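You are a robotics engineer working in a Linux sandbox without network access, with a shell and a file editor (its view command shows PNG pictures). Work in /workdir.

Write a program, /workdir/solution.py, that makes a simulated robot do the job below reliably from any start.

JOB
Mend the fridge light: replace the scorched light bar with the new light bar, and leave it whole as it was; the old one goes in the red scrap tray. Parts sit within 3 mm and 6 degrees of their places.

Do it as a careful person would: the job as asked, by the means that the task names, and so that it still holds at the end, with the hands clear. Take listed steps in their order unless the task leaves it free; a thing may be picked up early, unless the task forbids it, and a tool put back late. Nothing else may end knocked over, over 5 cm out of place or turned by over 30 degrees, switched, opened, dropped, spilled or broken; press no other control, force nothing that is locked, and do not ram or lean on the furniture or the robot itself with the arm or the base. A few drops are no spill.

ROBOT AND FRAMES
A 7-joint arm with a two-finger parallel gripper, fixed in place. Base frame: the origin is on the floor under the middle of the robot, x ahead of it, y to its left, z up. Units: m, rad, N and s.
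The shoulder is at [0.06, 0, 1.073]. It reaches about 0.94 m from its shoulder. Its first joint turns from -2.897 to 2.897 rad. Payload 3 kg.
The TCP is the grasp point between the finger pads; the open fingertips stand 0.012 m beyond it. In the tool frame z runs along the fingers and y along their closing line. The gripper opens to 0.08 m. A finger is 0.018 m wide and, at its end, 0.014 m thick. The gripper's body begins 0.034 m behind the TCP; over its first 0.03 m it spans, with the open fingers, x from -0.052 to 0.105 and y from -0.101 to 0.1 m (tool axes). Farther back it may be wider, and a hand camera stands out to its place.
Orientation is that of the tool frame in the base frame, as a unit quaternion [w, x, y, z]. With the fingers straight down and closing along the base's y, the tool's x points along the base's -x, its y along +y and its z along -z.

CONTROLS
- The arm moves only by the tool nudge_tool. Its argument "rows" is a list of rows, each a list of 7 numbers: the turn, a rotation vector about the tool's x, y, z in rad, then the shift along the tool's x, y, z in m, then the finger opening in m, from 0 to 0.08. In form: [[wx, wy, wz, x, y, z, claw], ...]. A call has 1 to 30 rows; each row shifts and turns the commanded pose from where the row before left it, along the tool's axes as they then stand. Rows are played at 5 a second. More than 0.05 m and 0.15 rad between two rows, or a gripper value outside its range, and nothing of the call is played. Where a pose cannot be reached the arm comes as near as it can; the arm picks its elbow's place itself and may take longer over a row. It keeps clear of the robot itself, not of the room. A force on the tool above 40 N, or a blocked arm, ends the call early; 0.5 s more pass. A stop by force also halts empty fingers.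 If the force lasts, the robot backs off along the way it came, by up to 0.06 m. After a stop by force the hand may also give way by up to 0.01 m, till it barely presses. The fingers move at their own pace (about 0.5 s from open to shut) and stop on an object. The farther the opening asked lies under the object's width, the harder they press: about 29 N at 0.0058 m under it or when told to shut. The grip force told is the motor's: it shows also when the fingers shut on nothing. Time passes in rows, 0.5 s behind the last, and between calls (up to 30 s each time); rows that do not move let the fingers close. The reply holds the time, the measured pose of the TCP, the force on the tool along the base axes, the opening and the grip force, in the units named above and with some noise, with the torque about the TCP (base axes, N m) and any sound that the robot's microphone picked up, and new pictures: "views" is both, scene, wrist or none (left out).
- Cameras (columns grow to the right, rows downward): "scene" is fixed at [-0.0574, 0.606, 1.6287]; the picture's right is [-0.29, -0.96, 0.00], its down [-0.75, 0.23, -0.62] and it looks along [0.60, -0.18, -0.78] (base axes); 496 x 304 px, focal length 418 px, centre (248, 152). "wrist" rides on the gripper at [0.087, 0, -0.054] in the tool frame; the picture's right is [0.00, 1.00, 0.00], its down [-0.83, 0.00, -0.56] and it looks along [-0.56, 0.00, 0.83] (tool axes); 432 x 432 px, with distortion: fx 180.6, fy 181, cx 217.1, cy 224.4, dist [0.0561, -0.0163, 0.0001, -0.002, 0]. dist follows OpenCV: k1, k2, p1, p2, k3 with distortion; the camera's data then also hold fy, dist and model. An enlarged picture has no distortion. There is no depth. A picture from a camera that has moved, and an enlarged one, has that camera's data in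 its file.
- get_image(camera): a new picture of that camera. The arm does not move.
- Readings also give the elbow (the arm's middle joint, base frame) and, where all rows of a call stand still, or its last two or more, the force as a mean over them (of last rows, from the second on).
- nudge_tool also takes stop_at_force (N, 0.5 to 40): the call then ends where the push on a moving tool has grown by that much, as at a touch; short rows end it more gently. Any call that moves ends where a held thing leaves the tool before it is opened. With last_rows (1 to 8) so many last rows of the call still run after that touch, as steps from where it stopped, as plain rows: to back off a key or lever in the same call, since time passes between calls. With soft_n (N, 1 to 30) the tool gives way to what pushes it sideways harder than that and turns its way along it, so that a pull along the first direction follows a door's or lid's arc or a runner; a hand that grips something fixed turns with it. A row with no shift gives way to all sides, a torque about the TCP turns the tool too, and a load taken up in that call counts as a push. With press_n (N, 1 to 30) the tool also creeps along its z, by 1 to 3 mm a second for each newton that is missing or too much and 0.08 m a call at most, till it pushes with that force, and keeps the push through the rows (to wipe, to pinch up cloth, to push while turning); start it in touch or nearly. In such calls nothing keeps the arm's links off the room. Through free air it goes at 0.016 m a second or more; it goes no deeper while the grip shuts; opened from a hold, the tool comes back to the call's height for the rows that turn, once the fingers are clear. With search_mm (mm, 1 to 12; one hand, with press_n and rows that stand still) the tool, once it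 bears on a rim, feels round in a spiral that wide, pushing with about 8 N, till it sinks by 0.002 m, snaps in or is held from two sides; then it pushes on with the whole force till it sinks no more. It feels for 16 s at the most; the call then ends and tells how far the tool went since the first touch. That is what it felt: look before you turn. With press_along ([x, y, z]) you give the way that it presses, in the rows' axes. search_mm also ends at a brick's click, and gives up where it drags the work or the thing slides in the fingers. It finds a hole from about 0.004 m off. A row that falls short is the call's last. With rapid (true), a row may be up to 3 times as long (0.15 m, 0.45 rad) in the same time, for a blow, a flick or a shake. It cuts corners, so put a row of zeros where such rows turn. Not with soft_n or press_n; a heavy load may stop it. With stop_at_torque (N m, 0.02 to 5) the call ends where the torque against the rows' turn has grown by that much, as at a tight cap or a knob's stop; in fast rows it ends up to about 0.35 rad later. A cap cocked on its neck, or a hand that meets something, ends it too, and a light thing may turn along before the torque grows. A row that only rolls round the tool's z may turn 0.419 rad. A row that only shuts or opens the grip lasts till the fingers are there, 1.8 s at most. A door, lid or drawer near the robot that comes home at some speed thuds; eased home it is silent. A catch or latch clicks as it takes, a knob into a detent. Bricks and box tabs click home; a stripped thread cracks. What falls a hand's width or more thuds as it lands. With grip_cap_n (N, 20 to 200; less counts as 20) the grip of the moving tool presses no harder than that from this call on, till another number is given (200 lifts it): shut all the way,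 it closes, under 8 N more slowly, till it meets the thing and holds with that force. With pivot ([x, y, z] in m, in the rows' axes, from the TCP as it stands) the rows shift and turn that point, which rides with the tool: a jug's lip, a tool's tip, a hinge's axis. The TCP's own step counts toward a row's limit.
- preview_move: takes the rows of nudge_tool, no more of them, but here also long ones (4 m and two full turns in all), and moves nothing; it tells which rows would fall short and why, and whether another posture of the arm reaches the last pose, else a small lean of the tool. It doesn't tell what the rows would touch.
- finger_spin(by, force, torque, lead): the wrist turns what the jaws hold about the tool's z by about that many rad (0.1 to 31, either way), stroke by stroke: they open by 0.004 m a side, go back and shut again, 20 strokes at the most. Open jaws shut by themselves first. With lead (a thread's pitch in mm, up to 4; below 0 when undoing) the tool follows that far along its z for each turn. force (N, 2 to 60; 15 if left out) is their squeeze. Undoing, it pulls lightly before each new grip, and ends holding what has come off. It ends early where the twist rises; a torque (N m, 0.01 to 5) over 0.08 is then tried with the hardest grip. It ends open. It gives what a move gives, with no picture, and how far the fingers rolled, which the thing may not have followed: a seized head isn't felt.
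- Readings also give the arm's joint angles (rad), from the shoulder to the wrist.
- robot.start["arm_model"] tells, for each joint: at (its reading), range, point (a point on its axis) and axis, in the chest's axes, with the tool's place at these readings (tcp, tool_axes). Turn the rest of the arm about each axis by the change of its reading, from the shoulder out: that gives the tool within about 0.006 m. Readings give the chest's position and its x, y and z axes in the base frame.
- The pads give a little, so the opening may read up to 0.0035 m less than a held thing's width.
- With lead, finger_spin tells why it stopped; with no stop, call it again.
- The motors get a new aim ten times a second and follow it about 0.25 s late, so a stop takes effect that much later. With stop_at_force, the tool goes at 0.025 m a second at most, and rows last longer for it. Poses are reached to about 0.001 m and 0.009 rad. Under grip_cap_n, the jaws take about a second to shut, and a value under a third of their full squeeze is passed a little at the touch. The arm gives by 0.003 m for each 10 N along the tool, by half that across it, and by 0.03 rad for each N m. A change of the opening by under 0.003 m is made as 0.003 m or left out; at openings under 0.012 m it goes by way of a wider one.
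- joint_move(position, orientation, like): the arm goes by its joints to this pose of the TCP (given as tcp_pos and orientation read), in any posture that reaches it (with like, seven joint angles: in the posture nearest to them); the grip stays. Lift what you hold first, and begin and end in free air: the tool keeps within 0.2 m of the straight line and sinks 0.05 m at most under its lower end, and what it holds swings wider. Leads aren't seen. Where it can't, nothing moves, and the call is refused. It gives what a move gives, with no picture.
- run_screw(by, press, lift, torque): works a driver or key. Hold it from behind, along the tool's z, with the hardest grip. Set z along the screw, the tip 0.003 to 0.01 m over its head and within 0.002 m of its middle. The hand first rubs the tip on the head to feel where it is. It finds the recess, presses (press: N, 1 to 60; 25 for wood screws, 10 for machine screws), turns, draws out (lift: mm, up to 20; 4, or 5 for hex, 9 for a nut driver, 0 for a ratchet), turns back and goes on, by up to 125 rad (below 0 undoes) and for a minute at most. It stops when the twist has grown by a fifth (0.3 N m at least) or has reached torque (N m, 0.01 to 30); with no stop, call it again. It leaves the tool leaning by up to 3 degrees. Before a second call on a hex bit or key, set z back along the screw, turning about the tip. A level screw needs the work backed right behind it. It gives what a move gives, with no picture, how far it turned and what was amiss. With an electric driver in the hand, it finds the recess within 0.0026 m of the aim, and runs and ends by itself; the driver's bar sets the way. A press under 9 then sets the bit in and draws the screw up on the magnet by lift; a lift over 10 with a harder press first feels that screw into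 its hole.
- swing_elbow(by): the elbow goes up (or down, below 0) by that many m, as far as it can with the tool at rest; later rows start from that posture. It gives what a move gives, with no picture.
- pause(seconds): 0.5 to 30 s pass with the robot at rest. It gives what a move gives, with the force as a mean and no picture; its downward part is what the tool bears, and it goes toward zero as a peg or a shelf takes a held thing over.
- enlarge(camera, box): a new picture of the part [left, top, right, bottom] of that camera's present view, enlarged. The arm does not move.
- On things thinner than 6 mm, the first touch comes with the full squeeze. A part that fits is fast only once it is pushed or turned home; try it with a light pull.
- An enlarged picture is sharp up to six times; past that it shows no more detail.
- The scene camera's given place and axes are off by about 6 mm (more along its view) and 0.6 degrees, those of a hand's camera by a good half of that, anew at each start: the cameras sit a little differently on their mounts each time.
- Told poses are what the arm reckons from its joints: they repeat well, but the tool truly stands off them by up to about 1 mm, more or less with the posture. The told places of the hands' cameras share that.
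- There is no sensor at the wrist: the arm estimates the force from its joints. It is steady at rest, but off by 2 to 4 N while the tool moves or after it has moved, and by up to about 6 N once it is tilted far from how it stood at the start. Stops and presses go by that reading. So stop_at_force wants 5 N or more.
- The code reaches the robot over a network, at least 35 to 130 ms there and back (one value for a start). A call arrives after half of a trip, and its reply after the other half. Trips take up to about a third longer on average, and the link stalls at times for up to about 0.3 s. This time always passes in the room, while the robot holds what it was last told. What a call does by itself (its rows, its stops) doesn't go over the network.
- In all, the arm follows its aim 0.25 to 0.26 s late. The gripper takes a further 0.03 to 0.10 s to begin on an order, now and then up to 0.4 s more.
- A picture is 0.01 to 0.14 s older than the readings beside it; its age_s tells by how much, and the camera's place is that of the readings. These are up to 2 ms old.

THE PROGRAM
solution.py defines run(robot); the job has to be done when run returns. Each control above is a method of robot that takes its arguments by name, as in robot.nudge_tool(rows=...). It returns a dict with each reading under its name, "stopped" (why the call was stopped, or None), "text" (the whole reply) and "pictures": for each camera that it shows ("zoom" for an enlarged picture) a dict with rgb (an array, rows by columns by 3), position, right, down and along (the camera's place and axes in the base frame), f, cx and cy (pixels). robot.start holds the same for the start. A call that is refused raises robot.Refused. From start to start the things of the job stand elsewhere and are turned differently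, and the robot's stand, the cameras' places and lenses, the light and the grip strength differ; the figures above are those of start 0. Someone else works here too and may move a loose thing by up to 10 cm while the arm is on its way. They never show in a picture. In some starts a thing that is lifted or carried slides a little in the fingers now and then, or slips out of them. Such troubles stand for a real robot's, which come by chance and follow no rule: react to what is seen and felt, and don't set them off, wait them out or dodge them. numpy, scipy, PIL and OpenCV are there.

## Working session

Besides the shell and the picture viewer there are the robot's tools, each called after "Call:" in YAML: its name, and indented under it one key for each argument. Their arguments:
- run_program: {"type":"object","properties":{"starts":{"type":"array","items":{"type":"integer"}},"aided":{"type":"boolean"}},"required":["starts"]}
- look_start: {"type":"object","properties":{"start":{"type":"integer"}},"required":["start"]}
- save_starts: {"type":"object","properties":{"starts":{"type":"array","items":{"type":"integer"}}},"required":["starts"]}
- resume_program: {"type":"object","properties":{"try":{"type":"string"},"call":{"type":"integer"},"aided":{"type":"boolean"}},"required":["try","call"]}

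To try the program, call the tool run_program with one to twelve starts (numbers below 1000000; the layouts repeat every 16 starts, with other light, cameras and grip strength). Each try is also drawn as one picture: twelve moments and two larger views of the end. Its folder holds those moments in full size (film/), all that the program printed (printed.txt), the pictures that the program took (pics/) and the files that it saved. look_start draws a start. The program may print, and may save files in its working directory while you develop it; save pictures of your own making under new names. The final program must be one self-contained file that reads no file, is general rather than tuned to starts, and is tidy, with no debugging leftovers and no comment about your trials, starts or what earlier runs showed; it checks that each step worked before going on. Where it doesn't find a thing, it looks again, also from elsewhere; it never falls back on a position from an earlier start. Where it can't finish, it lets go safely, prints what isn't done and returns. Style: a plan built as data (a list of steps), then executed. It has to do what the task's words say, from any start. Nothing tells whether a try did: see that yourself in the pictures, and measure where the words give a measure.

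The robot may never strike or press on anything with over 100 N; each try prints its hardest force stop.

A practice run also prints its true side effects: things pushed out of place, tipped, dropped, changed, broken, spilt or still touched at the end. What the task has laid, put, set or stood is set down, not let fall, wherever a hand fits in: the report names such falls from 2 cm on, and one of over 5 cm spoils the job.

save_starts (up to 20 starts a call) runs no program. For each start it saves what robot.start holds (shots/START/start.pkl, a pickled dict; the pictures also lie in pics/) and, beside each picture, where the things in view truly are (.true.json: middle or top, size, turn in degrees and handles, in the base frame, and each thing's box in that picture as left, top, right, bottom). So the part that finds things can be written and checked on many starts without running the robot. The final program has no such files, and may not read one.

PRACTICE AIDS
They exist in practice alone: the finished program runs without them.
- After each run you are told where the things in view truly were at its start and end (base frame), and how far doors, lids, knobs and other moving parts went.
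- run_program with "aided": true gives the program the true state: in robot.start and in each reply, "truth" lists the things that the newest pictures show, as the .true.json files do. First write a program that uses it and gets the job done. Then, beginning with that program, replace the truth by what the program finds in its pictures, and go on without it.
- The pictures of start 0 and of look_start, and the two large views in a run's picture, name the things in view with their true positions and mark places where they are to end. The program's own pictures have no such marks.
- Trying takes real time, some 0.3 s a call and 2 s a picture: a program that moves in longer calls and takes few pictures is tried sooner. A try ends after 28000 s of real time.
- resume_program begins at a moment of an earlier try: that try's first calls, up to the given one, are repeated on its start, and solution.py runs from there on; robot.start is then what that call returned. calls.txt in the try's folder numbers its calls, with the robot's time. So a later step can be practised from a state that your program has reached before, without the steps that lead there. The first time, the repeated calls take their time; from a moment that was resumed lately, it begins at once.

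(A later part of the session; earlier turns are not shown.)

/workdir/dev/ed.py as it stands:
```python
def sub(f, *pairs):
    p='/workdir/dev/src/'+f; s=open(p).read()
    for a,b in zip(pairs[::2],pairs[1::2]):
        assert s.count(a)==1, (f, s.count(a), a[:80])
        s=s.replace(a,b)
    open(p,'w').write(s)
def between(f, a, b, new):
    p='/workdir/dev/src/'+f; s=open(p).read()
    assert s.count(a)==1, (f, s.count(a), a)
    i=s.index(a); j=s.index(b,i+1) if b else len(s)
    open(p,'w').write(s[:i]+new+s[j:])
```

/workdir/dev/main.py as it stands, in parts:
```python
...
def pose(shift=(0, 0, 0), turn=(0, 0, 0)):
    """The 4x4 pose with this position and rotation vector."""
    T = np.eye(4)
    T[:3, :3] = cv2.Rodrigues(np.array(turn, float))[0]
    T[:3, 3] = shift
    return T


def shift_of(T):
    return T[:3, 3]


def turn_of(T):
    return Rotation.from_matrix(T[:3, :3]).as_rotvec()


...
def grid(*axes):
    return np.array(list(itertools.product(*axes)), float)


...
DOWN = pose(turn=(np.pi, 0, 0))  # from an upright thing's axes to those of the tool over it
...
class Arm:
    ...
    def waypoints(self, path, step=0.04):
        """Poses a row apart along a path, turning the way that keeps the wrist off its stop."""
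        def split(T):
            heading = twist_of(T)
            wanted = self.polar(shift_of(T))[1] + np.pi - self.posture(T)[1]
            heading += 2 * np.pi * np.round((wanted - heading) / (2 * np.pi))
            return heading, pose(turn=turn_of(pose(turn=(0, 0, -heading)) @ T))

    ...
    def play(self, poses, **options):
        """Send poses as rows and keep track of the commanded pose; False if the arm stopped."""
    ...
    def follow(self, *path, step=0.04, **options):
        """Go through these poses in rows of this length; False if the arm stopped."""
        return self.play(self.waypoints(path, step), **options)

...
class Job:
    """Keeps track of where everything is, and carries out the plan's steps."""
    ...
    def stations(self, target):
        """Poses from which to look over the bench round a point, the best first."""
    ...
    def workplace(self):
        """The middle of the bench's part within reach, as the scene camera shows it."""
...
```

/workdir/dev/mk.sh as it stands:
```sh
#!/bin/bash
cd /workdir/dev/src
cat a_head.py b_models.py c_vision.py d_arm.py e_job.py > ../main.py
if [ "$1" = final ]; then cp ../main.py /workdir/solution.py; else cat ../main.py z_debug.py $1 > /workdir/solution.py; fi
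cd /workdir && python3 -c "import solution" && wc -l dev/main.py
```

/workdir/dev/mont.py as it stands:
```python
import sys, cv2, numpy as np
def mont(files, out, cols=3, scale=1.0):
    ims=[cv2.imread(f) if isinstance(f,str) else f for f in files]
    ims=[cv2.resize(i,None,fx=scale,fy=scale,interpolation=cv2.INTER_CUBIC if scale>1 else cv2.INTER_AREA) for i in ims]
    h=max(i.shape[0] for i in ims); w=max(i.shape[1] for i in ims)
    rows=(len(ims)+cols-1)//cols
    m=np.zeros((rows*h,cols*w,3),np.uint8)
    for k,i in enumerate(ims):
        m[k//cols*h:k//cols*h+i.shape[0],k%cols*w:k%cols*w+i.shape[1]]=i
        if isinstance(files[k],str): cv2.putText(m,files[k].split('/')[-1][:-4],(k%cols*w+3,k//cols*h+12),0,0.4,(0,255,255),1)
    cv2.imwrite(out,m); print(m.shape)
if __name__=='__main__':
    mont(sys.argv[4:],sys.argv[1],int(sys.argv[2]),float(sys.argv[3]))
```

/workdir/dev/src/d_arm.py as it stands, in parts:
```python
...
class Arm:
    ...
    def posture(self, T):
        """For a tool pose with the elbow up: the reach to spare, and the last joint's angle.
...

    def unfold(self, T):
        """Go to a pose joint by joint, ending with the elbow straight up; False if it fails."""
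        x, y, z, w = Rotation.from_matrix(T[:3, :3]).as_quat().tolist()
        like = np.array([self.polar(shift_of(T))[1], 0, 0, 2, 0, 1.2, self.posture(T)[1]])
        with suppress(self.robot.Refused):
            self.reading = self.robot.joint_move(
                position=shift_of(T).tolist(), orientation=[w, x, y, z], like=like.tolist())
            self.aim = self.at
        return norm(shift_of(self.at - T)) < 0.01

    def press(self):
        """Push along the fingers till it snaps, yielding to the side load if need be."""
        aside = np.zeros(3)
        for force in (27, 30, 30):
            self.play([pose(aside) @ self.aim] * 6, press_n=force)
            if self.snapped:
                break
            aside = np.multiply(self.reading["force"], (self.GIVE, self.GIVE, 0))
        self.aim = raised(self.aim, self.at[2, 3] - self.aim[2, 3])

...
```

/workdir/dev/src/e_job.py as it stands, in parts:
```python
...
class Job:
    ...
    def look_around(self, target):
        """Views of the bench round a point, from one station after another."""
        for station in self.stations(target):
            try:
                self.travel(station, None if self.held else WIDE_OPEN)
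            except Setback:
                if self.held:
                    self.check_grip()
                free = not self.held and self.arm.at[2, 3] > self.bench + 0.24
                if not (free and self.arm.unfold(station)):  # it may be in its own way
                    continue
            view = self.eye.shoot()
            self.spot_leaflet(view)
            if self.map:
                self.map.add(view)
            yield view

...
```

View /workdir/pics/m1.png

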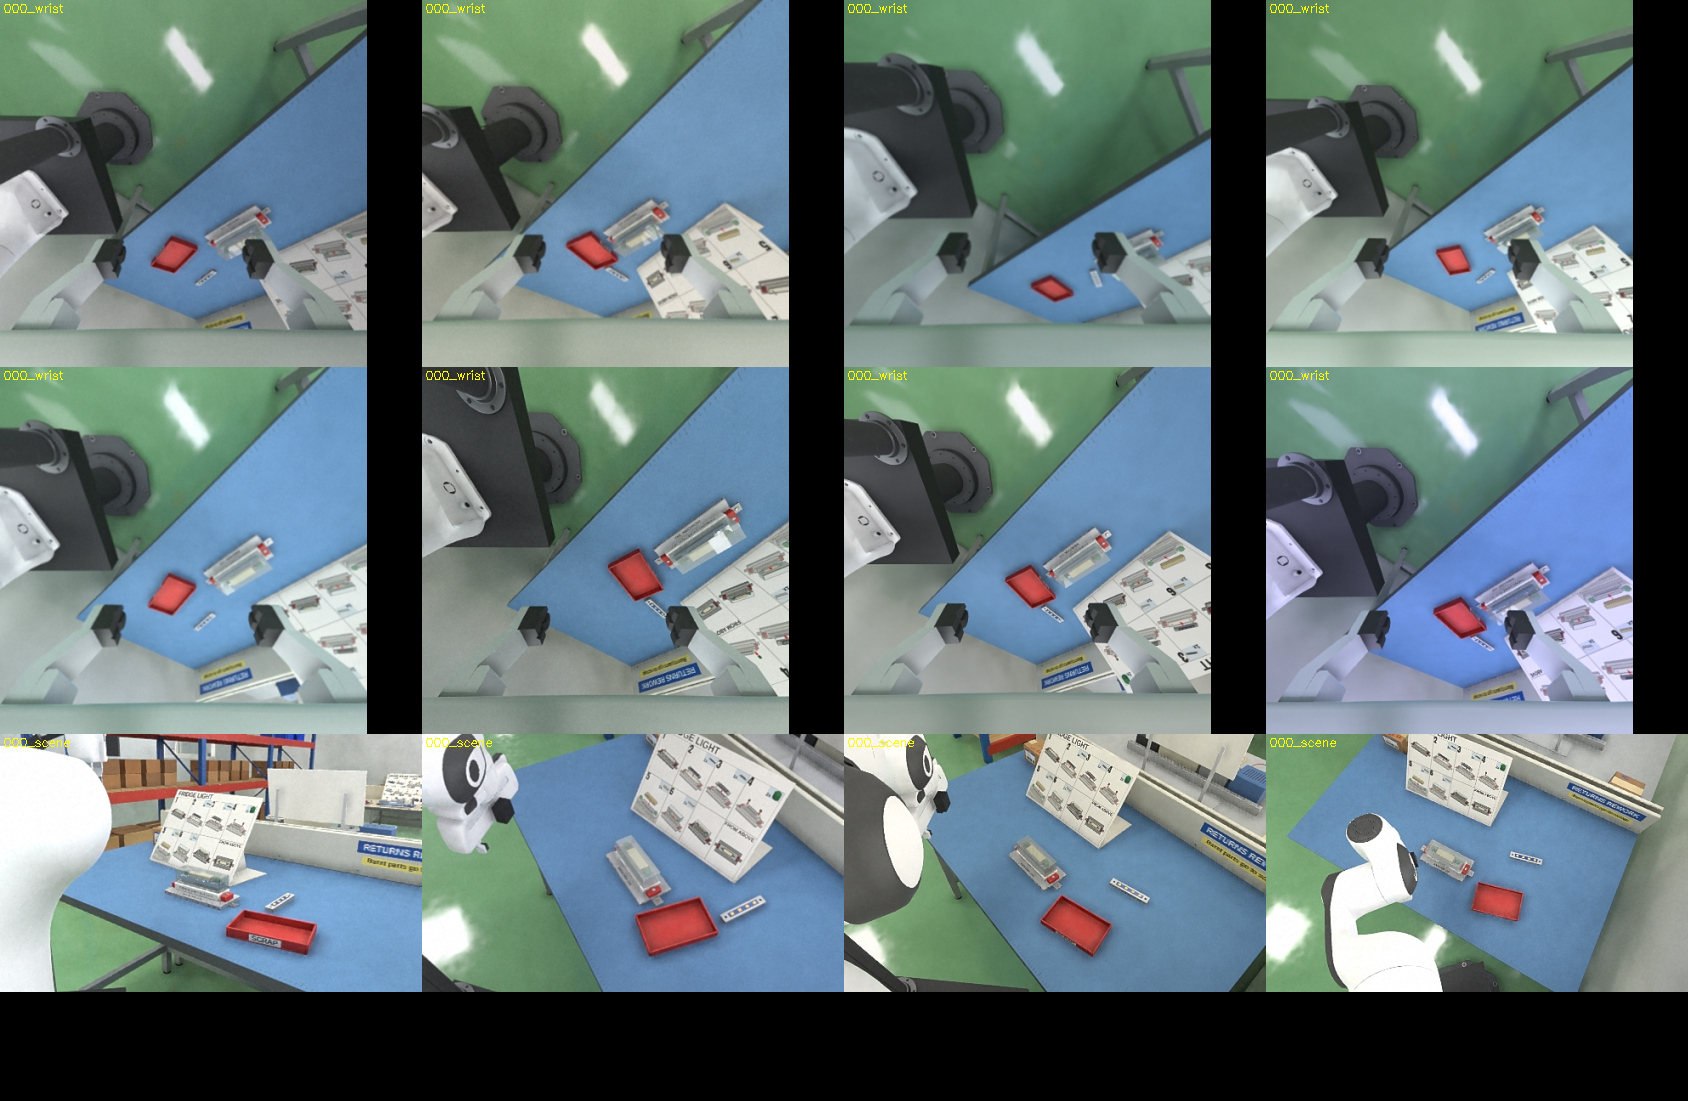

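```bash
cd /workdir && cat > dev/src/x_probe.py <<'EOF'

def run(robot):
    j = Job(robot); arm = j.arm
    def free(D, n=15):
        ps = [arm.aim] + [D(k) for k in range(1, n + 1)]
        st = [inv(a) @ b for a, b in zip(ps, ps[1:])]
        r = robot.preview_move(rows=[[*turn_of(s).tolist(), *shift_of(s).tolist(), 0.08] for s in st])
        t = r.get('would fall short')
        return 'free' if not t else t.split(' (')[0][4:].replace(', ', ',')[:22] + ' ' + t.split(': ')[1][14:34]
    A = arm.aim
    for d in grid((-1, 0, 1), (-1, 0, 1), (-1, 0, 1)):
        if d.any():
            print(d, free(lambda k: pose(d / norm(d) * 0.02 * k) @ A))
    for d in np.vstack([np.eye(3), -np.eye(3)]):
        print('turn', d, free(lambda k: pose(shift_of(A), d * 0.1 * k) @ pose(-shift_of(A)) @ A))
EOF
dev/mk.sh x_probe.py
```

```text
1641 dev/main.py
```

Call:
run_program:
  starts: [1128]

```text
start 1128: the program ran to its end; ended at 4 s after 32 calls; force stops 0; side effects: none; picture: runs/065_start1128/film.png
truly, at the start (base frame, m): new light bar middle [0.43, 0.579, 0.746], turned 43.0 degrees; reflector middle [0.131, 0.626, 0.792], turned -45.0 degrees; diffuser middle [0.131, 0.626, 0.802], turned -45.0 degrees; push clip middle [0.091, 0.665, 0.804], turned -45.0 degrees; push clip middle [0.17, 0.586, 0.804], turned -45.0 degrees; light cover middle [0.131, 0.626, 0.795], turned -45.0 degrees; scorched light bar middle [0.131, 0.626, 0.78], turned -45.0 degrees; red scrap tray top [0.27, 0.483, 0.744], turned -147.0 degrees
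truly, at the end (base frame, m): new light bar middle [0.43, 0.579, 0.746], turned 43.0 degrees; reflector middle [0.131, 0.626, 0.792], turned -45.0 degrees; diffuser middle [0.131, 0.626, 0.802], turned -45.0 degrees; push clip middle [0.091, 0.665, 0.804], turned -45.0 degrees; push clip middle [0.17, 0.586, 0.804], turned -45.0 degrees; light cover middle [0.131, 0.626, 0.795], turned -45.0 degrees; scorched light bar middle [0.131, 0.626, 0.78], turned -45.0 degrees; red scrap tray top [0.27, 0.483, 0.744], turned -147.0 degrees
[-1. -1. -1.] 5,6,7,8,9,10,11,12,13, meet the robot's bod
[-1. -1.  0.] free
[-1. -1.  1.] 8,9,10,11,12,13,14,15 meet the robot's bod
[-1.  0. -1.] free
[-1.  0.  0.] free
[-1.  0.  1.] free
[-1.  1. -1.] free
[-1.  1.  0.] 13,14,15 meet the robot's bod
[-1.  1.  1.] 12,13,14,15 meet the robot's bod
[ 0. -1. -1.] 3,4,5,6,7,8,9,10,11,12 meet the robot's bod
[ 0. -1.  0.] 2,3,4,5,6,7,8,9,10,11, meet the robot's bod
[ 0. -1.  1.] 3,4,5,6,7,8,9,10,11,12 meet the robot's bod
[ 0.  0. -1.] free
[0. 0. 1.] 8,9,10,11,12,13,14,15 meet the robot's bod
[ 0.  1. -1.] free
[0. 1. 0.] 10,11,12,13,14,15 meet the robot's bod
[0. 1. 1.] 9,10,11,12,13,14,15 meet the robot's bod
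[ 1. -1. -1.] 6,7,8,9,10,11,12,13,14 meet the robot's bod
[ 1. -1.  0.] 5,6,7,8,9,10,11,12,13, meet the robot's bod
[ 1. -1.  1.] 6,7,8,9,10,11,12,13,14 meet the robot's bod
[ 1.  0. -1.] 7,8,9,10,11,12,13,14,1 meet the robot's bod
[1. 0. 0.] 5,6,7,8,9,10,11,12,13, meet the robot's bod
[1. 0. 1.] 5,7,8,9,10,11,12,13,14 meet the robot's bod
[ 1.  1. -1.] 13,14,15 meet the robot's bod
[1. 1. 0.] 9,10,11,12,13,14,15 meet the robot's bod
[1. 1. 1.] 8,9,10,11,12,13,14,15 meet the robot's bod
turn [1. 0. 0.] 3,4,5,6,7,8,9,10,11,12 meet the robot's bod
turn [0. 1. 0.] 5,6,7,8,9,10,11,12,13, meet the robot's bod
turn [0. 0. 1.] free
turn [-1. -0. -0.] 9,10,11,12,13,14,15 meet the robot's bod
turn [-0. -1. -0.] free
turn [-0. -0. -1.] 11,12,13,14,15 its end (1 is at the
```

```bash
cd /workdir && cat runs/065_start1128/printed.txt
```

```text
[-1. -1. -1.] 5,6,7,8,9,10,11,12,13, meet the robot's bod
[-1. -1.  0.] free
[-1. -1.  1.] 8,9,10,11,12,13,14,15 meet the robot's bod
[-1.  0. -1.] free
[-1.  0.  0.] free
[-1.  0.  1.] free
[-1.  1. -1.] free
[-1.  1.  0.] 13,14,15 meet the robot's bod
[-1.  1.  1.] 12,13,14,15 meet the robot's bod
[ 0. -1. -1.] 3,4,5,6,7,8,9,10,11,12 meet the robot's bod
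[ 0. -1.  0.] 2,3,4,5,6,7,8,9,10,11, meet the robot's bod
[ 0. -1.  1.] 3,4,5,6,7,8,9,10,11,12 meet the robot's bod
[ 0.  0. -1.] free
[0. 0. 1.] 8,9,10,11,12,13,14,15 meet the robot's bod
[ 0.  1. -1.] free
[0. 1. 0.] 10,11,12,13,14,15 meet the robot's bod
[0. 1. 1.] 9,10,11,12,13,14,15 meet the robot's bod
[ 1. -1. -1.] 6,7,8,9,10,11,12,13,14 meet the robot's bod
[ 1. -1.  0.] 5,6,7,8,9,10,11,12,13, meet the robot's bod
[ 1. -1.  1.] 6,7,8,9,10,11,12,13,14 meet the robot's bod
[ 1.  0. -1.] 7,8,9,10,11,12,13,14,1 meet the robot's bod
[1. 0. 0.] 5,6,7,8,9,10,11,12,13, meet the robot's bod
[1. 0. 1.] 5,7,8,9,10,11,12,13,14 meet the robot's bod
[ 1.  1. -1.] 13,14,15 meet the robot's bod
[1. 1. 0.] 9,10,11,12,13,14,15 meet the robot's bod
[1. 1. 1.] 8,9,10,11,12,13,14,15 meet the robot's bod
turn [1. 0. 0.] 3,4,5,6,7,8,9,10,11,12 meet the robot's bod
turn [0. 1. 0.] 5,6,7,8,9,10,11,12,13, meet the robot's bod
turn [0. 0. 1.] free
turn [-1. -0. -0.] 9,10,11,12,13,14,15 meet the robot's bod
turn [-0. -1. -0.] free
turn [-0. -0. -1.] 11,12,13,14,15 its end (1 is at the
```

```bash
cd /workdir && ls runs | tail -12; cat runs/061_start1128/printed.txt | cut -c1-200; cat runs/061_start3128/printed.txt | cut -c1-200
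```

```text
059_start3160
060_start1128
060_start3128
061_start1128
061_start3128
062_start1128
062_start3128
063_start1128
063_start3128
064_start1128
064_start3128
065_start1128
start [-0.14  0.37  1.11] [ 0.95 -0.74  0.92  2.35  0.58  1.34  1.57] [-0.1  -0.1   1.34] []
[[-2.86234, 2.86234], [-1.72788, 1.72788], [-2.86234, 2.86234], [0.10472, 3.03687], [-2.86234, 2.86234], [-0.57596, 3.12414], [-3.64774, 2.07694]]
station [0.29 0.42 1.1 ]
pv ['stopped', 'text', 'would fall short', 'pictures'] would fall short: row 3, 4, 5, 6, 7, 8, 9, 10, 11 (row 3: the arm would meet the robot's body; short by 0.03 m and 0.07 rad; another posture of t
swing [-0.14  0.37  1.11] [ 0.95 -0.74  0.92  2.35  0.58  1.34  1.57] [-0.1  -0.1   1.34] ['out of reach, approached as far as the arm can: row 1']
swing [-0.14  0.37  1.11] [ 0.95 -0.74  0.92  2.35  0.58  1.34  1.57] [-0.1  -0.1   1.34] ['out of reach, approached as far as the arm can: row 1']
pv ['stopped', 'text', 'would fall short', 'pictures'] would fall short: row 3, 4, 5, 6, 7, 8, 9, 10, 11 (row 3: the arm would meet the robot's body; short by 0.03 m and 0.07 rad; another posture of t
go [-0.06  0.38  1.11] [ 0.44 -1.25  1.    2.36  0.91  1.68  0.88] [-0.23 -0.06  1.21] []
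go [-0.06  0.38  1.11] [ 0.44 -1.25  1.    2.37  0.91  1.68  0.88] [-0.23 -0.06  1.21] ["out of reach, approached as far as the arm can: row 1 (row 1: the arm would meet the robot's body; short by 0.0
go [-0.06  0.38  1.11] [ 0.44 -1.25  1.    2.37  0.91  1.68  0.88] [-0.23 -0.06  1.21] ["out of reach, approached as far as the arm can: row 1 (row 1: the arm would meet the robot's body; short by 0.0
go [-0.06  0.38  1.11] [ 0.44 -1.25  1.    2.37  0.91  1.68  0.88] [-0.23 -0.06  1.21] ["out of reach, approached as far as the arm can: row 1 (row 1: the arm would meet the robot's body; short by 0.0
start [-0.16  0.35  1.11] [ 1.   -0.8   0.92  2.37  0.62  1.37  1.6 ] [-0.1  -0.13  1.33] []
[[-2.86234, 2.86234], [-1.72788, 1.72788], [-2.86234, 2.86234], [0.10472, 3.03687], [-2.86234, 2.86234], [-0.57596, 3.12414], [-3.64774, 2.07694]]
station [0.3  0.35 1.1 ]
pv ['stopped', 'text', 'would fall short', 'pictures'] would fall short: row 4, 5, 6, 7, 8, 9, 10, 11, 12 (row 4: the arm would meet the robot's body; short by 0.019 m and 0.035 rad; another posture o
swing [-0.16  0.35  1.11] [ 1.25 -0.62  0.75  2.39  0.43  1.26  1.77] [-0.04 -0.11  1.37] ['out of reach, approached as far as the arm can: row 1']
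swing [-0.16  0.35  1.11] [ 1.25 -0.62  0.75  2.39  0.43  1.26  1.76] [-0.04 -0.11  1.37] ['out of reach, approached as far as the arm can: row 1']
pv ['stopped', 'text', 'would fall short', 'pictures'] would fall short: row 4, 5, 6, 7, 8, 9, 10, 11, 12 (row 4: the arm would meet the robot's body; short by 0.019 m and 0.035 rad; another posture o
go [-0.09  0.35  1.11] [ 0.86 -0.95  0.88  2.46  0.65  1.44  1.21] [-0.14 -0.13  1.3 ] []
go [-0.03  0.35  1.11] [ 0.49 -1.31  0.93  2.48  0.86  1.67  0.73] [-0.23 -0.08  1.2 ] ["out of reach, approached as far as the arm can: row 2 (row 2: the arm would meet the robot's body; short by 0.0
go [-0.03  0.35  1.11] [ 0.5  -1.3   0.93  2.48  0.86  1.67  0.73] [-0.23 -0.08  1.2 ] ["out of reach, approached as far as the arm can: row 1 (row 1: the arm would meet the robot's body; short by 0.0
go [-0.03  0.35  1.11] [ 0.5  -1.3   0.93  2.48  0.86  1.67  0.73] [-0.23 -0.08  1.2 ] ["out of reach, approached as far as the arm can: row 1 (row 1: the arm would meet the robot's body; short by 0.0
```

```bash
cd /workdir && ls runs/059_start1128/pics runs/059_start1128/film runs/054_start1128/pics; ls runs/061_start1128/film
```

```text
runs/054_start1128/pics:
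000_scene.json
000_scene.png
000_wrist.json
000_wrist.png

runs/059_start1128/film:
00_0s.png
01_0s.png
02_5s.png
03_5s.png
04_5s.png
05_5s.png
06_13s.png
07_13s.png
08_13s.png
09_13s.png
10_16s.png
11_16s.png

runs/059_start1128/pics:
000_scene.json
000_scene.png
000_wrist.json
000_wrist.png
00_0s.png
01_0s.png
02_0s.png
03_6s.png
04_6s.png
05_6s.png
06_6s.png
07_6s.png
08_6s.png
09_7s.png
10_7s.png
11_7s.png
```

```bash
cd /workdir && cat > dev/src/x_probe.py <<'EOF'

def run(robot):
    j = Job(robot); arm = j.arm
    def show(tag):
        r = arm.reading; print(tag, np.round(r['tcp_pos'], 3), np.round(r['joint angles'], 2), np.round(r['elbow'], 2), r['stopped'], 'reach' in r['text'])
    def line(T, n=None):
        A = arm.aim; w = turn_of(T @ inv(A)); d = shift_of(T) - shift_of(A)
        n = int(np.ceil(max(norm(d) / 0.04, norm(w) / 0.13, 1)))
        return [pose(shift_of(A) + d * k / n, w * k / n) @ pose(-shift_of(A)) @ A for k in range(1, n + 1)]
    def turned(T, w): return pose(shift_of(T), w) @ pose(-shift_of(T)) @ T
    arm.play(line(turned(arm.aim, (0, -1.4, 0)))); show('tilt'); robot.get_image(camera='wrist')
    arm.play(line(turned(arm.aim, (0, 0, -0.6)))); show('yaw'); robot.get_image(camera='wrist')
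    arm.play(line(pose((-0.15, 0, 0)) @ arm.aim)); show('back'); robot.get_image(camera='wrist')
    arm.play(line(turned(arm.aim, (0, 0, -0.5)))); show('yaw'); robot.get_image(camera='wrist')
    robot.get_image(camera='scene')
EOF
dev/mk.sh x_probe.py
```

```text
1641 dev/main.py
```

Call:
run_program:
  starts: [1128]

```text
start 1128: the program ran to its end; ended at 7 s after 9 calls; force stops 0; side effects: none; picture: runs/066_start1128/film.png
truly, at the start (base frame, m): new light bar middle [0.43, 0.579, 0.746], turned 43.0 degrees; reflector middle [0.131, 0.626, 0.792], turned -45.0 degrees; diffuser middle [0.131, 0.626, 0.802], turned -45.0 degrees; push clip middle [0.091, 0.665, 0.804], turned -45.0 degrees; push clip middle [0.17, 0.586, 0.804], turned -45.0 degrees; light cover middle [0.131, 0.626, 0.795], turned -45.0 degrees; scorched light bar middle [0.131, 0.626, 0.78], turned -45.0 degrees; red scrap tray top [0.27, 0.483, 0.744], turned -147.0 degrees
truly, at the end (base frame, m): new light bar middle [0.43, 0.579, 0.746], turned 43.0 degrees; reflector middle [0.131, 0.626, 0.792], turned -45.0 degrees; diffuser middle [0.131, 0.626, 0.802], turned -45.0 degrees; push clip middle [0.091, 0.665, 0.804], turned -45.0 degrees; push clip middle [0.17, 0.586, 0.804], turned -45.0 degrees; light cover middle [0.131, 0.626, 0.795], turned -45.0 degrees; scorched light bar middle [0.131, 0.626, 0.78], turned -45.0 degrees; red scrap tray top [0.27, 0.483, 0.744], turned -147.0 degrees
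tilt [-0.14  0.37  1.11] [ 0.57 -1.16  1.55  2.07 -0.19  1.64  1.76] [-0.23 -0.09  1.2 ] None False
yaw [-0.14  0.37  1.11] [ 0.15 -1.33  1.57  1.67 -0.01  2.21  1.73] [-0.26  0.04  1.15] None False
back [-0.27  0.37  1.11] [-0.07 -1.39  1.61  1.05  0.07  2.61  1.76] [-0.25  0.1   1.13] None True
yaw [-0.27  0.37  1.11] [-0.07 -1.39  1.61  1.05  0.07  2.61  1.76] [-0.24  0.1   1.13] None True
```

```bash
cd /workdir && ls runs/066_start1128/pics; python3 dev/mont.py pics/m1.png 3 1.1 $(ls runs/066_start1128/pics/*.png | tail -5)
```

```text
000_scene.json
000_scene.png
000_wrist.json
000_wrist.png
002_wrist.json
002_wrist.png
004_wrist.json
004_wrist.png
007_wrist.json
007_wrist.png
009_wrist.json
009_wrist.png
010_scene.json
010_scene.png
(950, 1638, 3)
```

View /workdir/pics/m1.png

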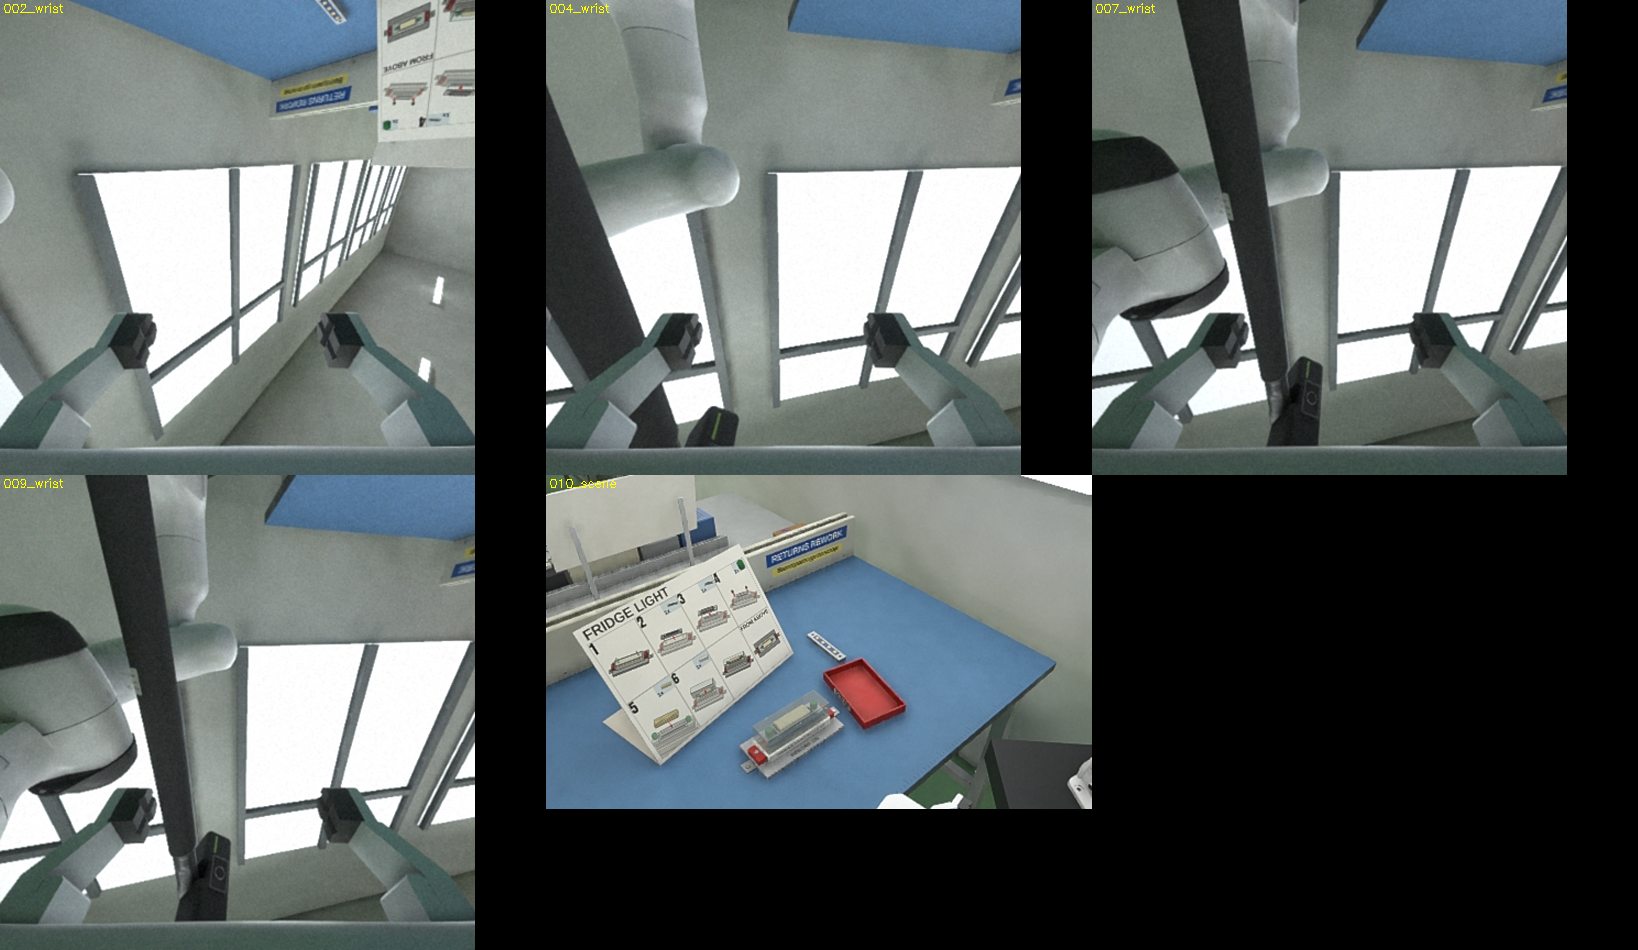

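```bash
cd /workdir && cat > dev/src/x_probe.py <<'EOF'

def run(robot):
    j = Job(robot); arm = j.arm
    def show(tag):
        r = arm.reading; print(tag, np.round(r['tcp_pos'], 3), np.round(r['joint angles'], 2), np.round(r['elbow'], 2), r['stopped'], [x[45:140] for x in r['text'].split('\n') if 'reach' in x])
    T = next(j.stations(j.workplace()))
    def polar(radius, bearing, rise):
        return pose(arm.shoulder + (radius * np.cos(bearing), radius * np.sin(bearing), rise), (0, 0, bearing + np.pi)) @ DOWN
    show('start')
    for r, b, h in ((0.5, 2.5, 0.04), (0.45, 3.1, 0.1), (0.28, 3.1, 0.3), (0.12, 3.1, 0.4), (0.12, 2.4, 0.4), (0.12, 1.7, 0.4), (0.12, 1.0, 0.4), (0.4, 1.0, 0.2)):
        arm.follow(polar(r, b, h)); show(f'{r} {b} {h}')
    arm.follow(T); show('station')
EOF
dev/mk.sh x_probe.py
```

```text
1641 dev/main.py
```

Call:
run_program:
  starts: [1128,3128]

```text
start 1128: the program ran to its end; ended at 20 s after 9 calls; force stops 0; side effects: none; picture: runs/067_start1128/film.png
truly, at the start (base frame, m): new light bar middle [0.43, 0.579, 0.746], turned 43.0 degrees; reflector middle [0.131, 0.626, 0.792], turned -45.0 degrees; diffuser middle [0.131, 0.626, 0.802], turned -45.0 degrees; push clip middle [0.091, 0.665, 0.804], turned -45.0 degrees; push clip middle [0.17, 0.586, 0.804], turned -45.0 degrees; light cover middle [0.131, 0.626, 0.795], turned -45.0 degrees; scorched light bar middle [0.131, 0.626, 0.78], turned -45.0 degrees; red scrap tray top [0.27, 0.483, 0.744], turned -147.0 degrees
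truly, at the end (base frame, m): new light bar middle [0.43, 0.579, 0.746], turned 43.0 degrees; reflector middle [0.131, 0.626, 0.792], turned -45.0 degrees; diffuser middle [0.131, 0.626, 0.802], turned -45.0 degrees; push clip middle [0.091, 0.665, 0.804], turned -45.0 degrees; push clip middle [0.17, 0.586, 0.804], turned -45.0 degrees; light cover middle [0.131, 0.626, 0.795], turned -45.0 degrees; scorched light bar middle [0.131, 0.626, 0.78], turned -45.0 degrees; red scrap tray top [0.27, 0.483, 0.744], turned -147.0 degrees; scrap tray middle [0.27, 0.483, 0.752], turned -147.0 degrees
start [-0.14  0.37  1.11] [ 0.95 -0.74  0.92  2.35  0.58  1.34  1.57] [-0.1  -0.1   1.34] None []
0.5 2.5 0.04 [-0.34  0.3   1.11] [ 1.47 -0.31  0.95  2.14  0.26  1.19 -0.21] [-0.01 -0.04  1.39] None []
0.45 3.1 0.1 [-0.39  0.02  1.17] [ 1.94 -0.65  0.91  2.14  0.5   1.45 -0.43] [ 0.05 -0.16  1.36] None []
0.28 3.1 0.3 [-0.22  0.01  1.37] [ 2.09 -0.86  0.43  1.88  0.37  2.05 -0.55] [ 0.12 -0.18  1.34] None []
0.12 3.1 0.4 [-0.06  0.01  1.47] [ 2.17 -0.88  0.16  1.58  0.19  2.43 -0.68] [ 0.16 -0.17  1.34] None []
0.12 2.4 0.4 [-0.03  0.08  1.47] [ 1.89 -0.84  0.1   1.59  0.1   2.4  -0.37] [ 0.11 -0.17  1.34] None []
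0.12 1.7 0.4 [0.04 0.12 1.47] [ 1.64 -0.83  0.01  1.6   0.01  2.37 -0.04] [ 0.07 -0.18  1.35] None []
0.12 1.0 0.4 [0.12 0.1  1.47] [ 1.38 -0.83 -0.07  1.59 -0.08  2.38  0.27] [ 0.03 -0.18  1.35] None []
0.4 1.0 0.2 [0.28 0.34 1.27] [ 1.42 -0.5  -0.3   2.02 -0.14  1.6   0.14] [ 0.07 -0.09  1.39] None []
station [0.29 0.42 1.1 ] [ 1.44 -0.37 -0.36  2.42 -0.18  0.86  0.13] [ 0.08 -0.05  1.39] None []

start 3128: the program ran to its end; ended at 14 s after 9 calls; force stops 0; side effects: none; picture: runs/067_start3128/film.png
truly, at the start (base frame, m): new light bar middle [0.43, 0.579, 0.746], turned 43.0 degrees; reflector middle [0.131, 0.626, 0.792], turned -45.0 degrees; diffuser middle [0.131, 0.626, 0.802], turned -45.0 degrees; push clip middle [0.091, 0.665, 0.804], turned -45.0 degrees; push clip middle [0.17, 0.586, 0.804], turned -45.0 degrees; light cover middle [0.131, 0.626, 0.795], turned -45.0 degrees; scorched light bar middle [0.131, 0.626, 0.78], turned -45.0 degrees; red scrap tray top [0.27, 0.483, 0.744], turned -147.0 degrees
truly, at the end (base frame, m): new light bar middle [0.43, 0.579, 0.746], turned 43.0 degrees; reflector middle [0.131, 0.626, 0.792], turned -45.0 degrees; diffuser middle [0.131, 0.626, 0.802], turned -45.0 degrees; push clip middle [0.091, 0.665, 0.804], turned -45.0 degrees; push clip middle [0.17, 0.586, 0.804], turned -45.0 degrees; light cover middle [0.131, 0.626, 0.795], turned -45.0 degrees; scorched light bar middle [0.131, 0.626, 0.78], turned -45.0 degrees; red scrap tray top [0.27, 0.483, 0.744], turned -147.0 degrees
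start [-0.16  0.35  1.11] [ 1.   -0.8   0.92  2.37  0.62  1.37  1.6 ] [-0.1  -0.13  1.33] None []
0.5 2.5 0.04 [-0.34  0.3   1.11] [ 1.47 -0.3   0.94  2.14  0.26  1.19 -0.21] [-0.01 -0.04  1.39] None []
0.45 3.1 0.1 [-0.39  0.02  1.17] [ 1.94 -0.65  0.91  2.14  0.5   1.45 -0.43] [ 0.05 -0.16  1.36] None []
0.28 3.1 0.3 [-0.22  0.01  1.37] [ 2.09 -0.86  0.43  1.88  0.37  2.05 -0.55] [ 0.12 -0.18  1.34] None []
0.12 3.1 0.4 [-0.12  0.01  1.43] [ 2.14 -0.9   0.26  1.73  0.26  2.27 -0.62] [ 0.15 -0.18  1.33] None ["n: row 4 (row 4: the arm would meet the robot's body; short by 0.038 m and 0.0 rad)"]
0.12 2.4 0.4 [-0.12  0.01  1.43] [ 2.14 -0.9   0.26  1.73  0.26  2.27 -0.62] [ 0.15 -0.18  1.33] None ["n: row 1 (row 1: the arm would meet the robot's body; short by 0.021 m and 0.122 rad)"]
0.12 1.7 0.4 [-0.12  0.01  1.43] [ 2.14 -0.9   0.26  1.73  0.26  2.27 -0.62] [ 0.15 -0.18  1.33] None ["n: row 1 (row 1: the arm would meet the robot's body; short by 0.019 m and 0.122 rad)"]
0.12 1.0 0.4 [-0.12  0.01  1.43] [ 2.14 -0.9   0.26  1.73  0.26  2.27 -0.62] [ 0.15 -0.18  1.33] None ["n: row 1 (row 1: the arm would meet the robot's body; short by 0.016 m and 0.122 rad)"]
0.4 1.0 0.2 [-0.12  0.01  1.43] [ 2.14 -0.9   0.26  1.73  0.26  2.27 -0.62] [ 0.15 -0.18  1.33] None ["n: row 1 (row 1: the arm would meet the robot's body; short by 0.032 m and 0.122 rad)"]
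station [-0.12  0.01  1.43] [ 2.14 -0.9   0.26  1.74  0.26  2.27 -0.62] [ 0.15 -0.18  1.33] None ["n: row 1 (row 1: the arm would meet the robot's body; short by 0.032 m and 0.105 rad)"]
```

```bash
cd /workdir && python3 - <<'EOF'
s=open('dev/src/x_probe.py').read()
s=s.replace("((0.5, 2.5, 0.04), (0.45, 3.1, 0.1), (0.28, 3.1, 0.3), (0.12, 3.1, 0.4), (0.12, 2.4, 0.4), (0.12, 1.7, 0.4), (0.12, 1.0, 0.4), (0.4, 1.0, 0.2))",
"((0.5, 2.5, 0.05), (0.45, 3.6, 0.1), (0.2, 3.6, 0.35), (0.2, 0.2, 0.35))")
s=s.replace("arm.follow(polar(r, b, h)); show(f'{r} {b} {h}')","""W = arm.waypoints([polar(r, b, h)])
        for k in range(0, len(W), 6):
            arm.play(W[k:k + 6]); show(f'{r} {b} {h}')""")
open('dev/src/x_probe.py','w').write(s)
EOF
dev/mk.sh x_probe.py
```

```text
1641 dev/main.py
```

Call:
run_program:
  starts: [3128]

```text
start 3128: the program crashed; ended at 13 s after 9 calls; force stops 0; side effects: none; picture: runs/068_start3128/film.png
truly, at the start (base frame, m): new light bar middle [0.43, 0.579, 0.746], turned 43.0 degrees; reflector middle [0.131, 0.626, 0.792], turned -45.0 degrees; diffuser middle [0.131, 0.626, 0.802], turned -45.0 degrees; push clip middle [0.091, 0.665, 0.804], turned -45.0 degrees; push clip middle [0.17, 0.586, 0.804], turned -45.0 degrees; light cover middle [0.131, 0.626, 0.795], turned -45.0 degrees; scorched light bar middle [0.131, 0.626, 0.78], turned -45.0 degrees; red scrap tray top [0.27, 0.483, 0.744], turned -147.0 degrees
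truly, at the end (base frame, m): new light bar middle [0.43, 0.579, 0.746], turned 43.0 degrees; reflector middle [0.131, 0.626, 0.792], turned -45.0 degrees; diffuser middle [0.131, 0.626, 0.802], turned -45.0 degrees; push clip middle [0.091, 0.665, 0.804], turned -45.0 degrees; push clip middle [0.17, 0.586, 0.804], turned -45.0 degrees; light cover middle [0.131, 0.626, 0.795], turned -45.0 degrees; scorched light bar middle [0.131, 0.626, 0.78], turned -45.0 degrees; red scrap tray top [0.27, 0.483, 0.744], turned -147.0 degrees
start [-0.16  0.35  1.11] [ 1.   -0.8   0.92  2.37  0.62  1.37  1.6 ] [-0.1  -0.13  1.33] None []
0.5 2.5 0.05 [-0.22  0.33  1.12] [ 1.17 -0.67  0.91  2.32  0.53  1.31  1.06] [-0.06 -0.12  1.35] None []
0.5 2.5 0.05 [-0.27  0.32  1.12] [ 1.32 -0.53  0.91  2.25  0.43  1.26  0.52] [-0.03 -0.1   1.37] None []
0.5 2.5 0.05 [-0.32  0.3   1.12] [ 1.44 -0.37  0.92  2.16  0.31  1.22 -0.03] [-0.01 -0.06  1.39] None []
0.5 2.5 0.05 [-0.34  0.3   1.12] [ 1.48 -0.31  0.93  2.12  0.26  1.22 -0.21] [-0.01 -0.04  1.39] None []
0.45 3.6 0.1 [-0.34  0.23  1.13] [ 1.48 -0.6   0.97  2.22  0.5   1.33  0.5 ] [-0.02 -0.13  1.36] None []
0.45 3.6 0.1 [-0.34  0.15  1.14] [ 1.49 -0.89  0.97  2.26  0.7   1.5   1.24] [-0.03 -0.21  1.31] None []
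0.45 3.6 0.1 [-0.34  0.07  1.15] [ 1.49 -1.18  0.96  2.27  0.87  1.73  2.  ] [-0.03 -0.27  1.24] None []
0.45 3.6 0.1 [-0.34  0.05  1.15] [ 1.1  -1.72  0.79  2.21  1.18  2.28  2.08] [-0.14 -0.26  1.08] None ['n: row 3 (row 3: joint 2, 7 at its end (1 is at the shoulder); short by 0.009 m and 0.087 rad)']
Traceback (most recent call last):
  File "solution.py", line 1745, in run
    arm.play(W[k:k + 6]); show(f'{r} {b} {h}')
    ~~~~~~~~^^^^^^^^^^^^
  File "solution.py", line 796, in play
    self.reading = self.robot.nudge_tool(rows=rows, grip_cap_n=self.GRIP_FORCE, **options)
                   ~~~~~~~~~~~~~~~~~~~~~^^^^^^^^^^^^^^^^^^^^^^^^^^^^^^^^^^^^^^^^^^^^^^^^^^
Refused: row 1 steps farther than a row can; nothing moved
```

```bash
cd /workdir && cut -c1-190 runs/068_start3128/printed.txt
```

```text
start [-0.16  0.35  1.11] [ 1.   -0.8   0.92  2.37  0.62  1.37  1.6 ] [-0.1  -0.13  1.33] None []
0.5 2.5 0.05 [-0.22  0.33  1.12] [ 1.17 -0.67  0.91  2.32  0.53  1.31  1.06] [-0.06 -0.12  1.35] None []
0.5 2.5 0.05 [-0.27  0.32  1.12] [ 1.32 -0.53  0.91  2.25  0.43  1.26  0.52] [-0.03 -0.1   1.37] None []
0.5 2.5 0.05 [-0.32  0.3   1.12] [ 1.44 -0.37  0.92  2.16  0.31  1.22 -0.03] [-0.01 -0.06  1.39] None []
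0.5 2.5 0.05 [-0.34  0.3   1.12] [ 1.48 -0.31  0.93  2.12  0.26  1.22 -0.21] [-0.01 -0.04  1.39] None []
0.45 3.6 0.1 [-0.34  0.23  1.13] [ 1.48 -0.6   0.97  2.22  0.5   1.33  0.5 ] [-0.02 -0.13  1.36] None []
0.45 3.6 0.1 [-0.34  0.15  1.14] [ 1.49 -0.89  0.97  2.26  0.7   1.5   1.24] [-0.03 -0.21  1.31] None []
0.45 3.6 0.1 [-0.34  0.07  1.15] [ 1.49 -1.18  0.96  2.27  0.87  1.73  2.  ] [-0.03 -0.27  1.24] None []
0.45 3.6 0.1 [-0.34  0.05  1.15] [ 1.1  -1.72  0.79  2.21  1.18  2.28  2.08] [-0.14 -0.26  1.08] None ['n: row 3 (row 3: joint 2, 7 at its end (1 is at the shoulder); short by 0.009 m and 0.
Traceback (most recent call last):
  File "solution.py", line 1745, in run
    arm.play(W[k:k + 6]); show(f'{r} {b} {h}')
    ~~~~~~~~^^^^^^^^^^^^
  File "solution.py", line 796, in play
    self.reading = self.robot.nudge_tool(rows=rows, grip_cap_n=self.GRIP_FORCE, **options)
                   ~~~~~~~~~~~~~~~~~~~~~^^^^^^^^^^^^^^^^^^^^^^^^^^^^^^^^^^^^^^^^^^^^^^^^^^
Refused: row 1 steps farther than a row can; nothing moved
```

```bash
cd /workdir && cat > dev/src/x_probe.py <<'EOF'

def run(robot):
    j = Job(robot); arm = j.arm
    def show(tag):
        r = arm.reading; print(tag, np.round(r['tcp_pos'], 3), np.round(r['joint angles'], 2), np.round(r['elbow'], 2), r['stopped'], [x[45:140] for x in r['text'].split('\n') if 'reach' in x])
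    T = next(j.stations(j.workplace()))
    def polar(radius, bearing, rise):
        return pose(arm.shoulder + (radius * np.cos(bearing), radius * np.sin(bearing), rise), (0, 0, bearing + np.pi)) @ DOWN
    def jm(T, tag, **o):
        x, y, z, w = Rotation.from_matrix(T[:3, :3]).as_quat().tolist()
        try:
            arm.reading = robot.joint_move(position=shift_of(T).tolist(), orientation=[w, x, y, z], **o); show('jm ' + tag); arm.aim = arm.at
            return True
        except robot.Refused as e:
            print(tag, e)
    show('start')
    jm(polar(0.3, 3.0, 0.3), 'behind') or arm.follow(polar(0.5, 2.5, 0.04), polar(0.45, 3.1, 0.1), polar(0.28, 3.1, 0.3)); show('behind')
    jm(T, 'station', like=[1, 0, 0, 2, 0, 1.2, 0]) or jm(polar(0.3, 0.8, 0.3), 'front', like=[0.8, -0.7, 0, 2, 0, 2, 0]) or jm(polar(0.3, 0, 0.3), 'front0', like=[0, -0.7, 0, 2, 0, 2, 0])
    arm.follow(T); show('station')
EOF
dev/mk.sh x_probe.py
```

```text
1641 dev/main.py
```

Call:
run_program:
  starts: [1128,3128]

```text
start 1128: the program ran to its end; ended at 9 s after 3 calls; force stops 0; side effects: none; picture: runs/069_start1128/film.png
truly, at the start (base frame, m): new light bar middle [0.43, 0.579, 0.746], turned 43.0 degrees; reflector middle [0.131, 0.626, 0.792], turned -45.0 degrees; diffuser middle [0.131, 0.626, 0.802], turned -45.0 degrees; push clip middle [0.091, 0.665, 0.804], turned -45.0 degrees; push clip middle [0.17, 0.586, 0.804], turned -45.0 degrees; light cover middle [0.131, 0.626, 0.795], turned -45.0 degrees; scorched light bar middle [0.131, 0.626, 0.78], turned -45.0 degrees; red scrap tray top [0.27, 0.483, 0.744], turned -147.0 degrees
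truly, at the end (base frame, m): new light bar middle [0.43, 0.579, 0.746], turned 43.0 degrees; reflector middle [0.131, 0.626, 0.792], turned -45.0 degrees; diffuser middle [0.131, 0.626, 0.802], turned -45.0 degrees; push clip middle [0.091, 0.665, 0.804], turned -45.0 degrees; push clip middle [0.17, 0.586, 0.804], turned -45.0 degrees; light cover middle [0.131, 0.626, 0.795], turned -45.0 degrees; scorched light bar middle [0.131, 0.626, 0.78], turned -45.0 degrees; red scrap tray top [0.27, 0.483, 0.744], turned -147.0 degrees; scrap tray middle [0.27, 0.483, 0.752], turned -147.0 degrees
start [-0.14  0.37  1.11] [ 0.95 -0.74  0.92  2.35  0.58  1.34  1.57] [-0.1  -0.1   1.34] None []
jm behind [-0.24  0.04  1.37] [ 2.22 -0.74  0.38  1.86  0.27  1.97 -0.38] [ 0.13 -0.14  1.36] None []
behind [-0.24  0.04  1.37] [ 2.22 -0.74  0.38  1.86  0.27  1.97 -0.38] [ 0.13 -0.14  1.36] None []
jm station [0.29 0.41 1.1 ] [ 0.67 -0.38  0.37  2.43  0.19  0.85 -0.14] [ 0.01 -0.    1.4 ] None []
station [0.29 0.42 1.1 ] [ 0.67 -0.38  0.37  2.43  0.19  0.85 -0.14] [ 0.01 -0.    1.4 ] None []

start 3128: the program ran to its end; ended at 8 s after 3 calls; force stops 0; side effects: none; picture: runs/069_start3128/film.png
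truly, at the start (base frame, m): new light bar middle [0.43, 0.579, 0.746], turned 43.0 degrees; reflector middle [0.131, 0.626, 0.792], turned -45.0 degrees; diffuser middle [0.131, 0.626, 0.802], turned -45.0 degrees; push clip middle [0.091, 0.665, 0.804], turned -45.0 degrees; push clip middle [0.17, 0.586, 0.804], turned -45.0 degrees; light cover middle [0.131, 0.626, 0.795], turned -45.0 degrees; scorched light bar middle [0.131, 0.626, 0.78], turned -45.0 degrees; red scrap tray top [0.27, 0.483, 0.744], turned -147.0 degrees
truly, at the end (base frame, m): new light bar middle [0.43, 0.579, 0.746], turned 43.0 degrees; reflector middle [0.131, 0.626, 0.792], turned -45.0 degrees; diffuser middle [0.131, 0.626, 0.802], turned -45.0 degrees; push clip middle [0.091, 0.665, 0.804], turned -45.0 degrees; push clip middle [0.17, 0.586, 0.804], turned -45.0 degrees; light cover middle [0.131, 0.626, 0.795], turned -45.0 degrees; scorched light bar middle [0.131, 0.626, 0.78], turned -45.0 degrees; red scrap tray top [0.27, 0.483, 0.744], turned -147.0 degrees; scrap tray middle [0.27, 0.483, 0.752], turned -147.0 degrees
start [-0.16  0.35  1.11] [ 1.   -0.8   0.92  2.37  0.62  1.37  1.6 ] [-0.1  -0.13  1.33] None []
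jm behind [-0.24  0.04  1.37] [ 2.26 -0.73  0.36  1.87  0.26  1.96 -0.36] [ 0.14 -0.14  1.36] None []
behind [-0.24  0.04  1.37] [ 2.26 -0.73  0.36  1.87  0.26  1.96 -0.36] [ 0.14 -0.14  1.36] None []
jm station [0.3  0.35 1.1 ] [ 0.65 -0.56  0.3   2.58  0.22  0.89 -0.17] [-0.03 -0.04  1.38] None []
station [0.3  0.35 1.1 ] [ 0.65 -0.56  0.3   2.58  0.22  0.89 -0.17] [-0.03 -0.04  1.38] None []
```

```bash
cd /workdir && PYTHONPATH=dev python3 - <<'EOF'
from ed import *
between('d_arm.py', '    def unfold(self, T):', '    def press(self):', '''    def swing_to(self, T):
        """Go to a pose joint by joint, ending with the elbow up; False if there is no way."""
        x, y, z, w = Rotation.from_matrix(T[:3, :3]).as_quat().tolist()
        like = np.array([self.polar(shift_of(T))[1], 0, 0, 2, 0, 1.2, self.posture(T)[1]])
        with suppress(self.robot.Refused):
            self.reading = self.robot.joint_move(
                position=shift_of(T).tolist(), orientation=[w, x, y, z], like=like.tolist())
            self.aim = self.at
        return norm(shift_of(self.at - T)) < 0.01

    def unhook(self, T):
        """Go to a pose though the robot's own camera post is in the way: if need be, behind it."""
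        behind = pose(self.shoulder + (-0.3, 0.04, 0.3)) @ DOWN
        by_post = self.polar(shift_of(self.at))[1] > np.pi / 2
        return self.swing_to(T) or by_post and self.swing_to(behind) and self.swing_to(T)

''')
sub('e_job.py', "self.arm.unfold(station)):  # it may be in its own way", "self.arm.unhook(station)):")
EOF
grep -n "unhook" -B3 -A3 dev/src/e_job.py; grep -n "unfold" dev/src/*.py; awk 'length>100' dev/src/[a-e]_*.py; dev/mk.sh
```

```text
217-                if self.held:
218-                    self.check_grip()
219-                free = not self.held and self.arm.at[2, 3] > self.bench + 0.24
220:                if not (free and self.arm.unhook(station)):
221-                    continue
222-            view = self.eye.shoot()
223-            self.spot_leaflet(view)
1647 dev/main.py
```

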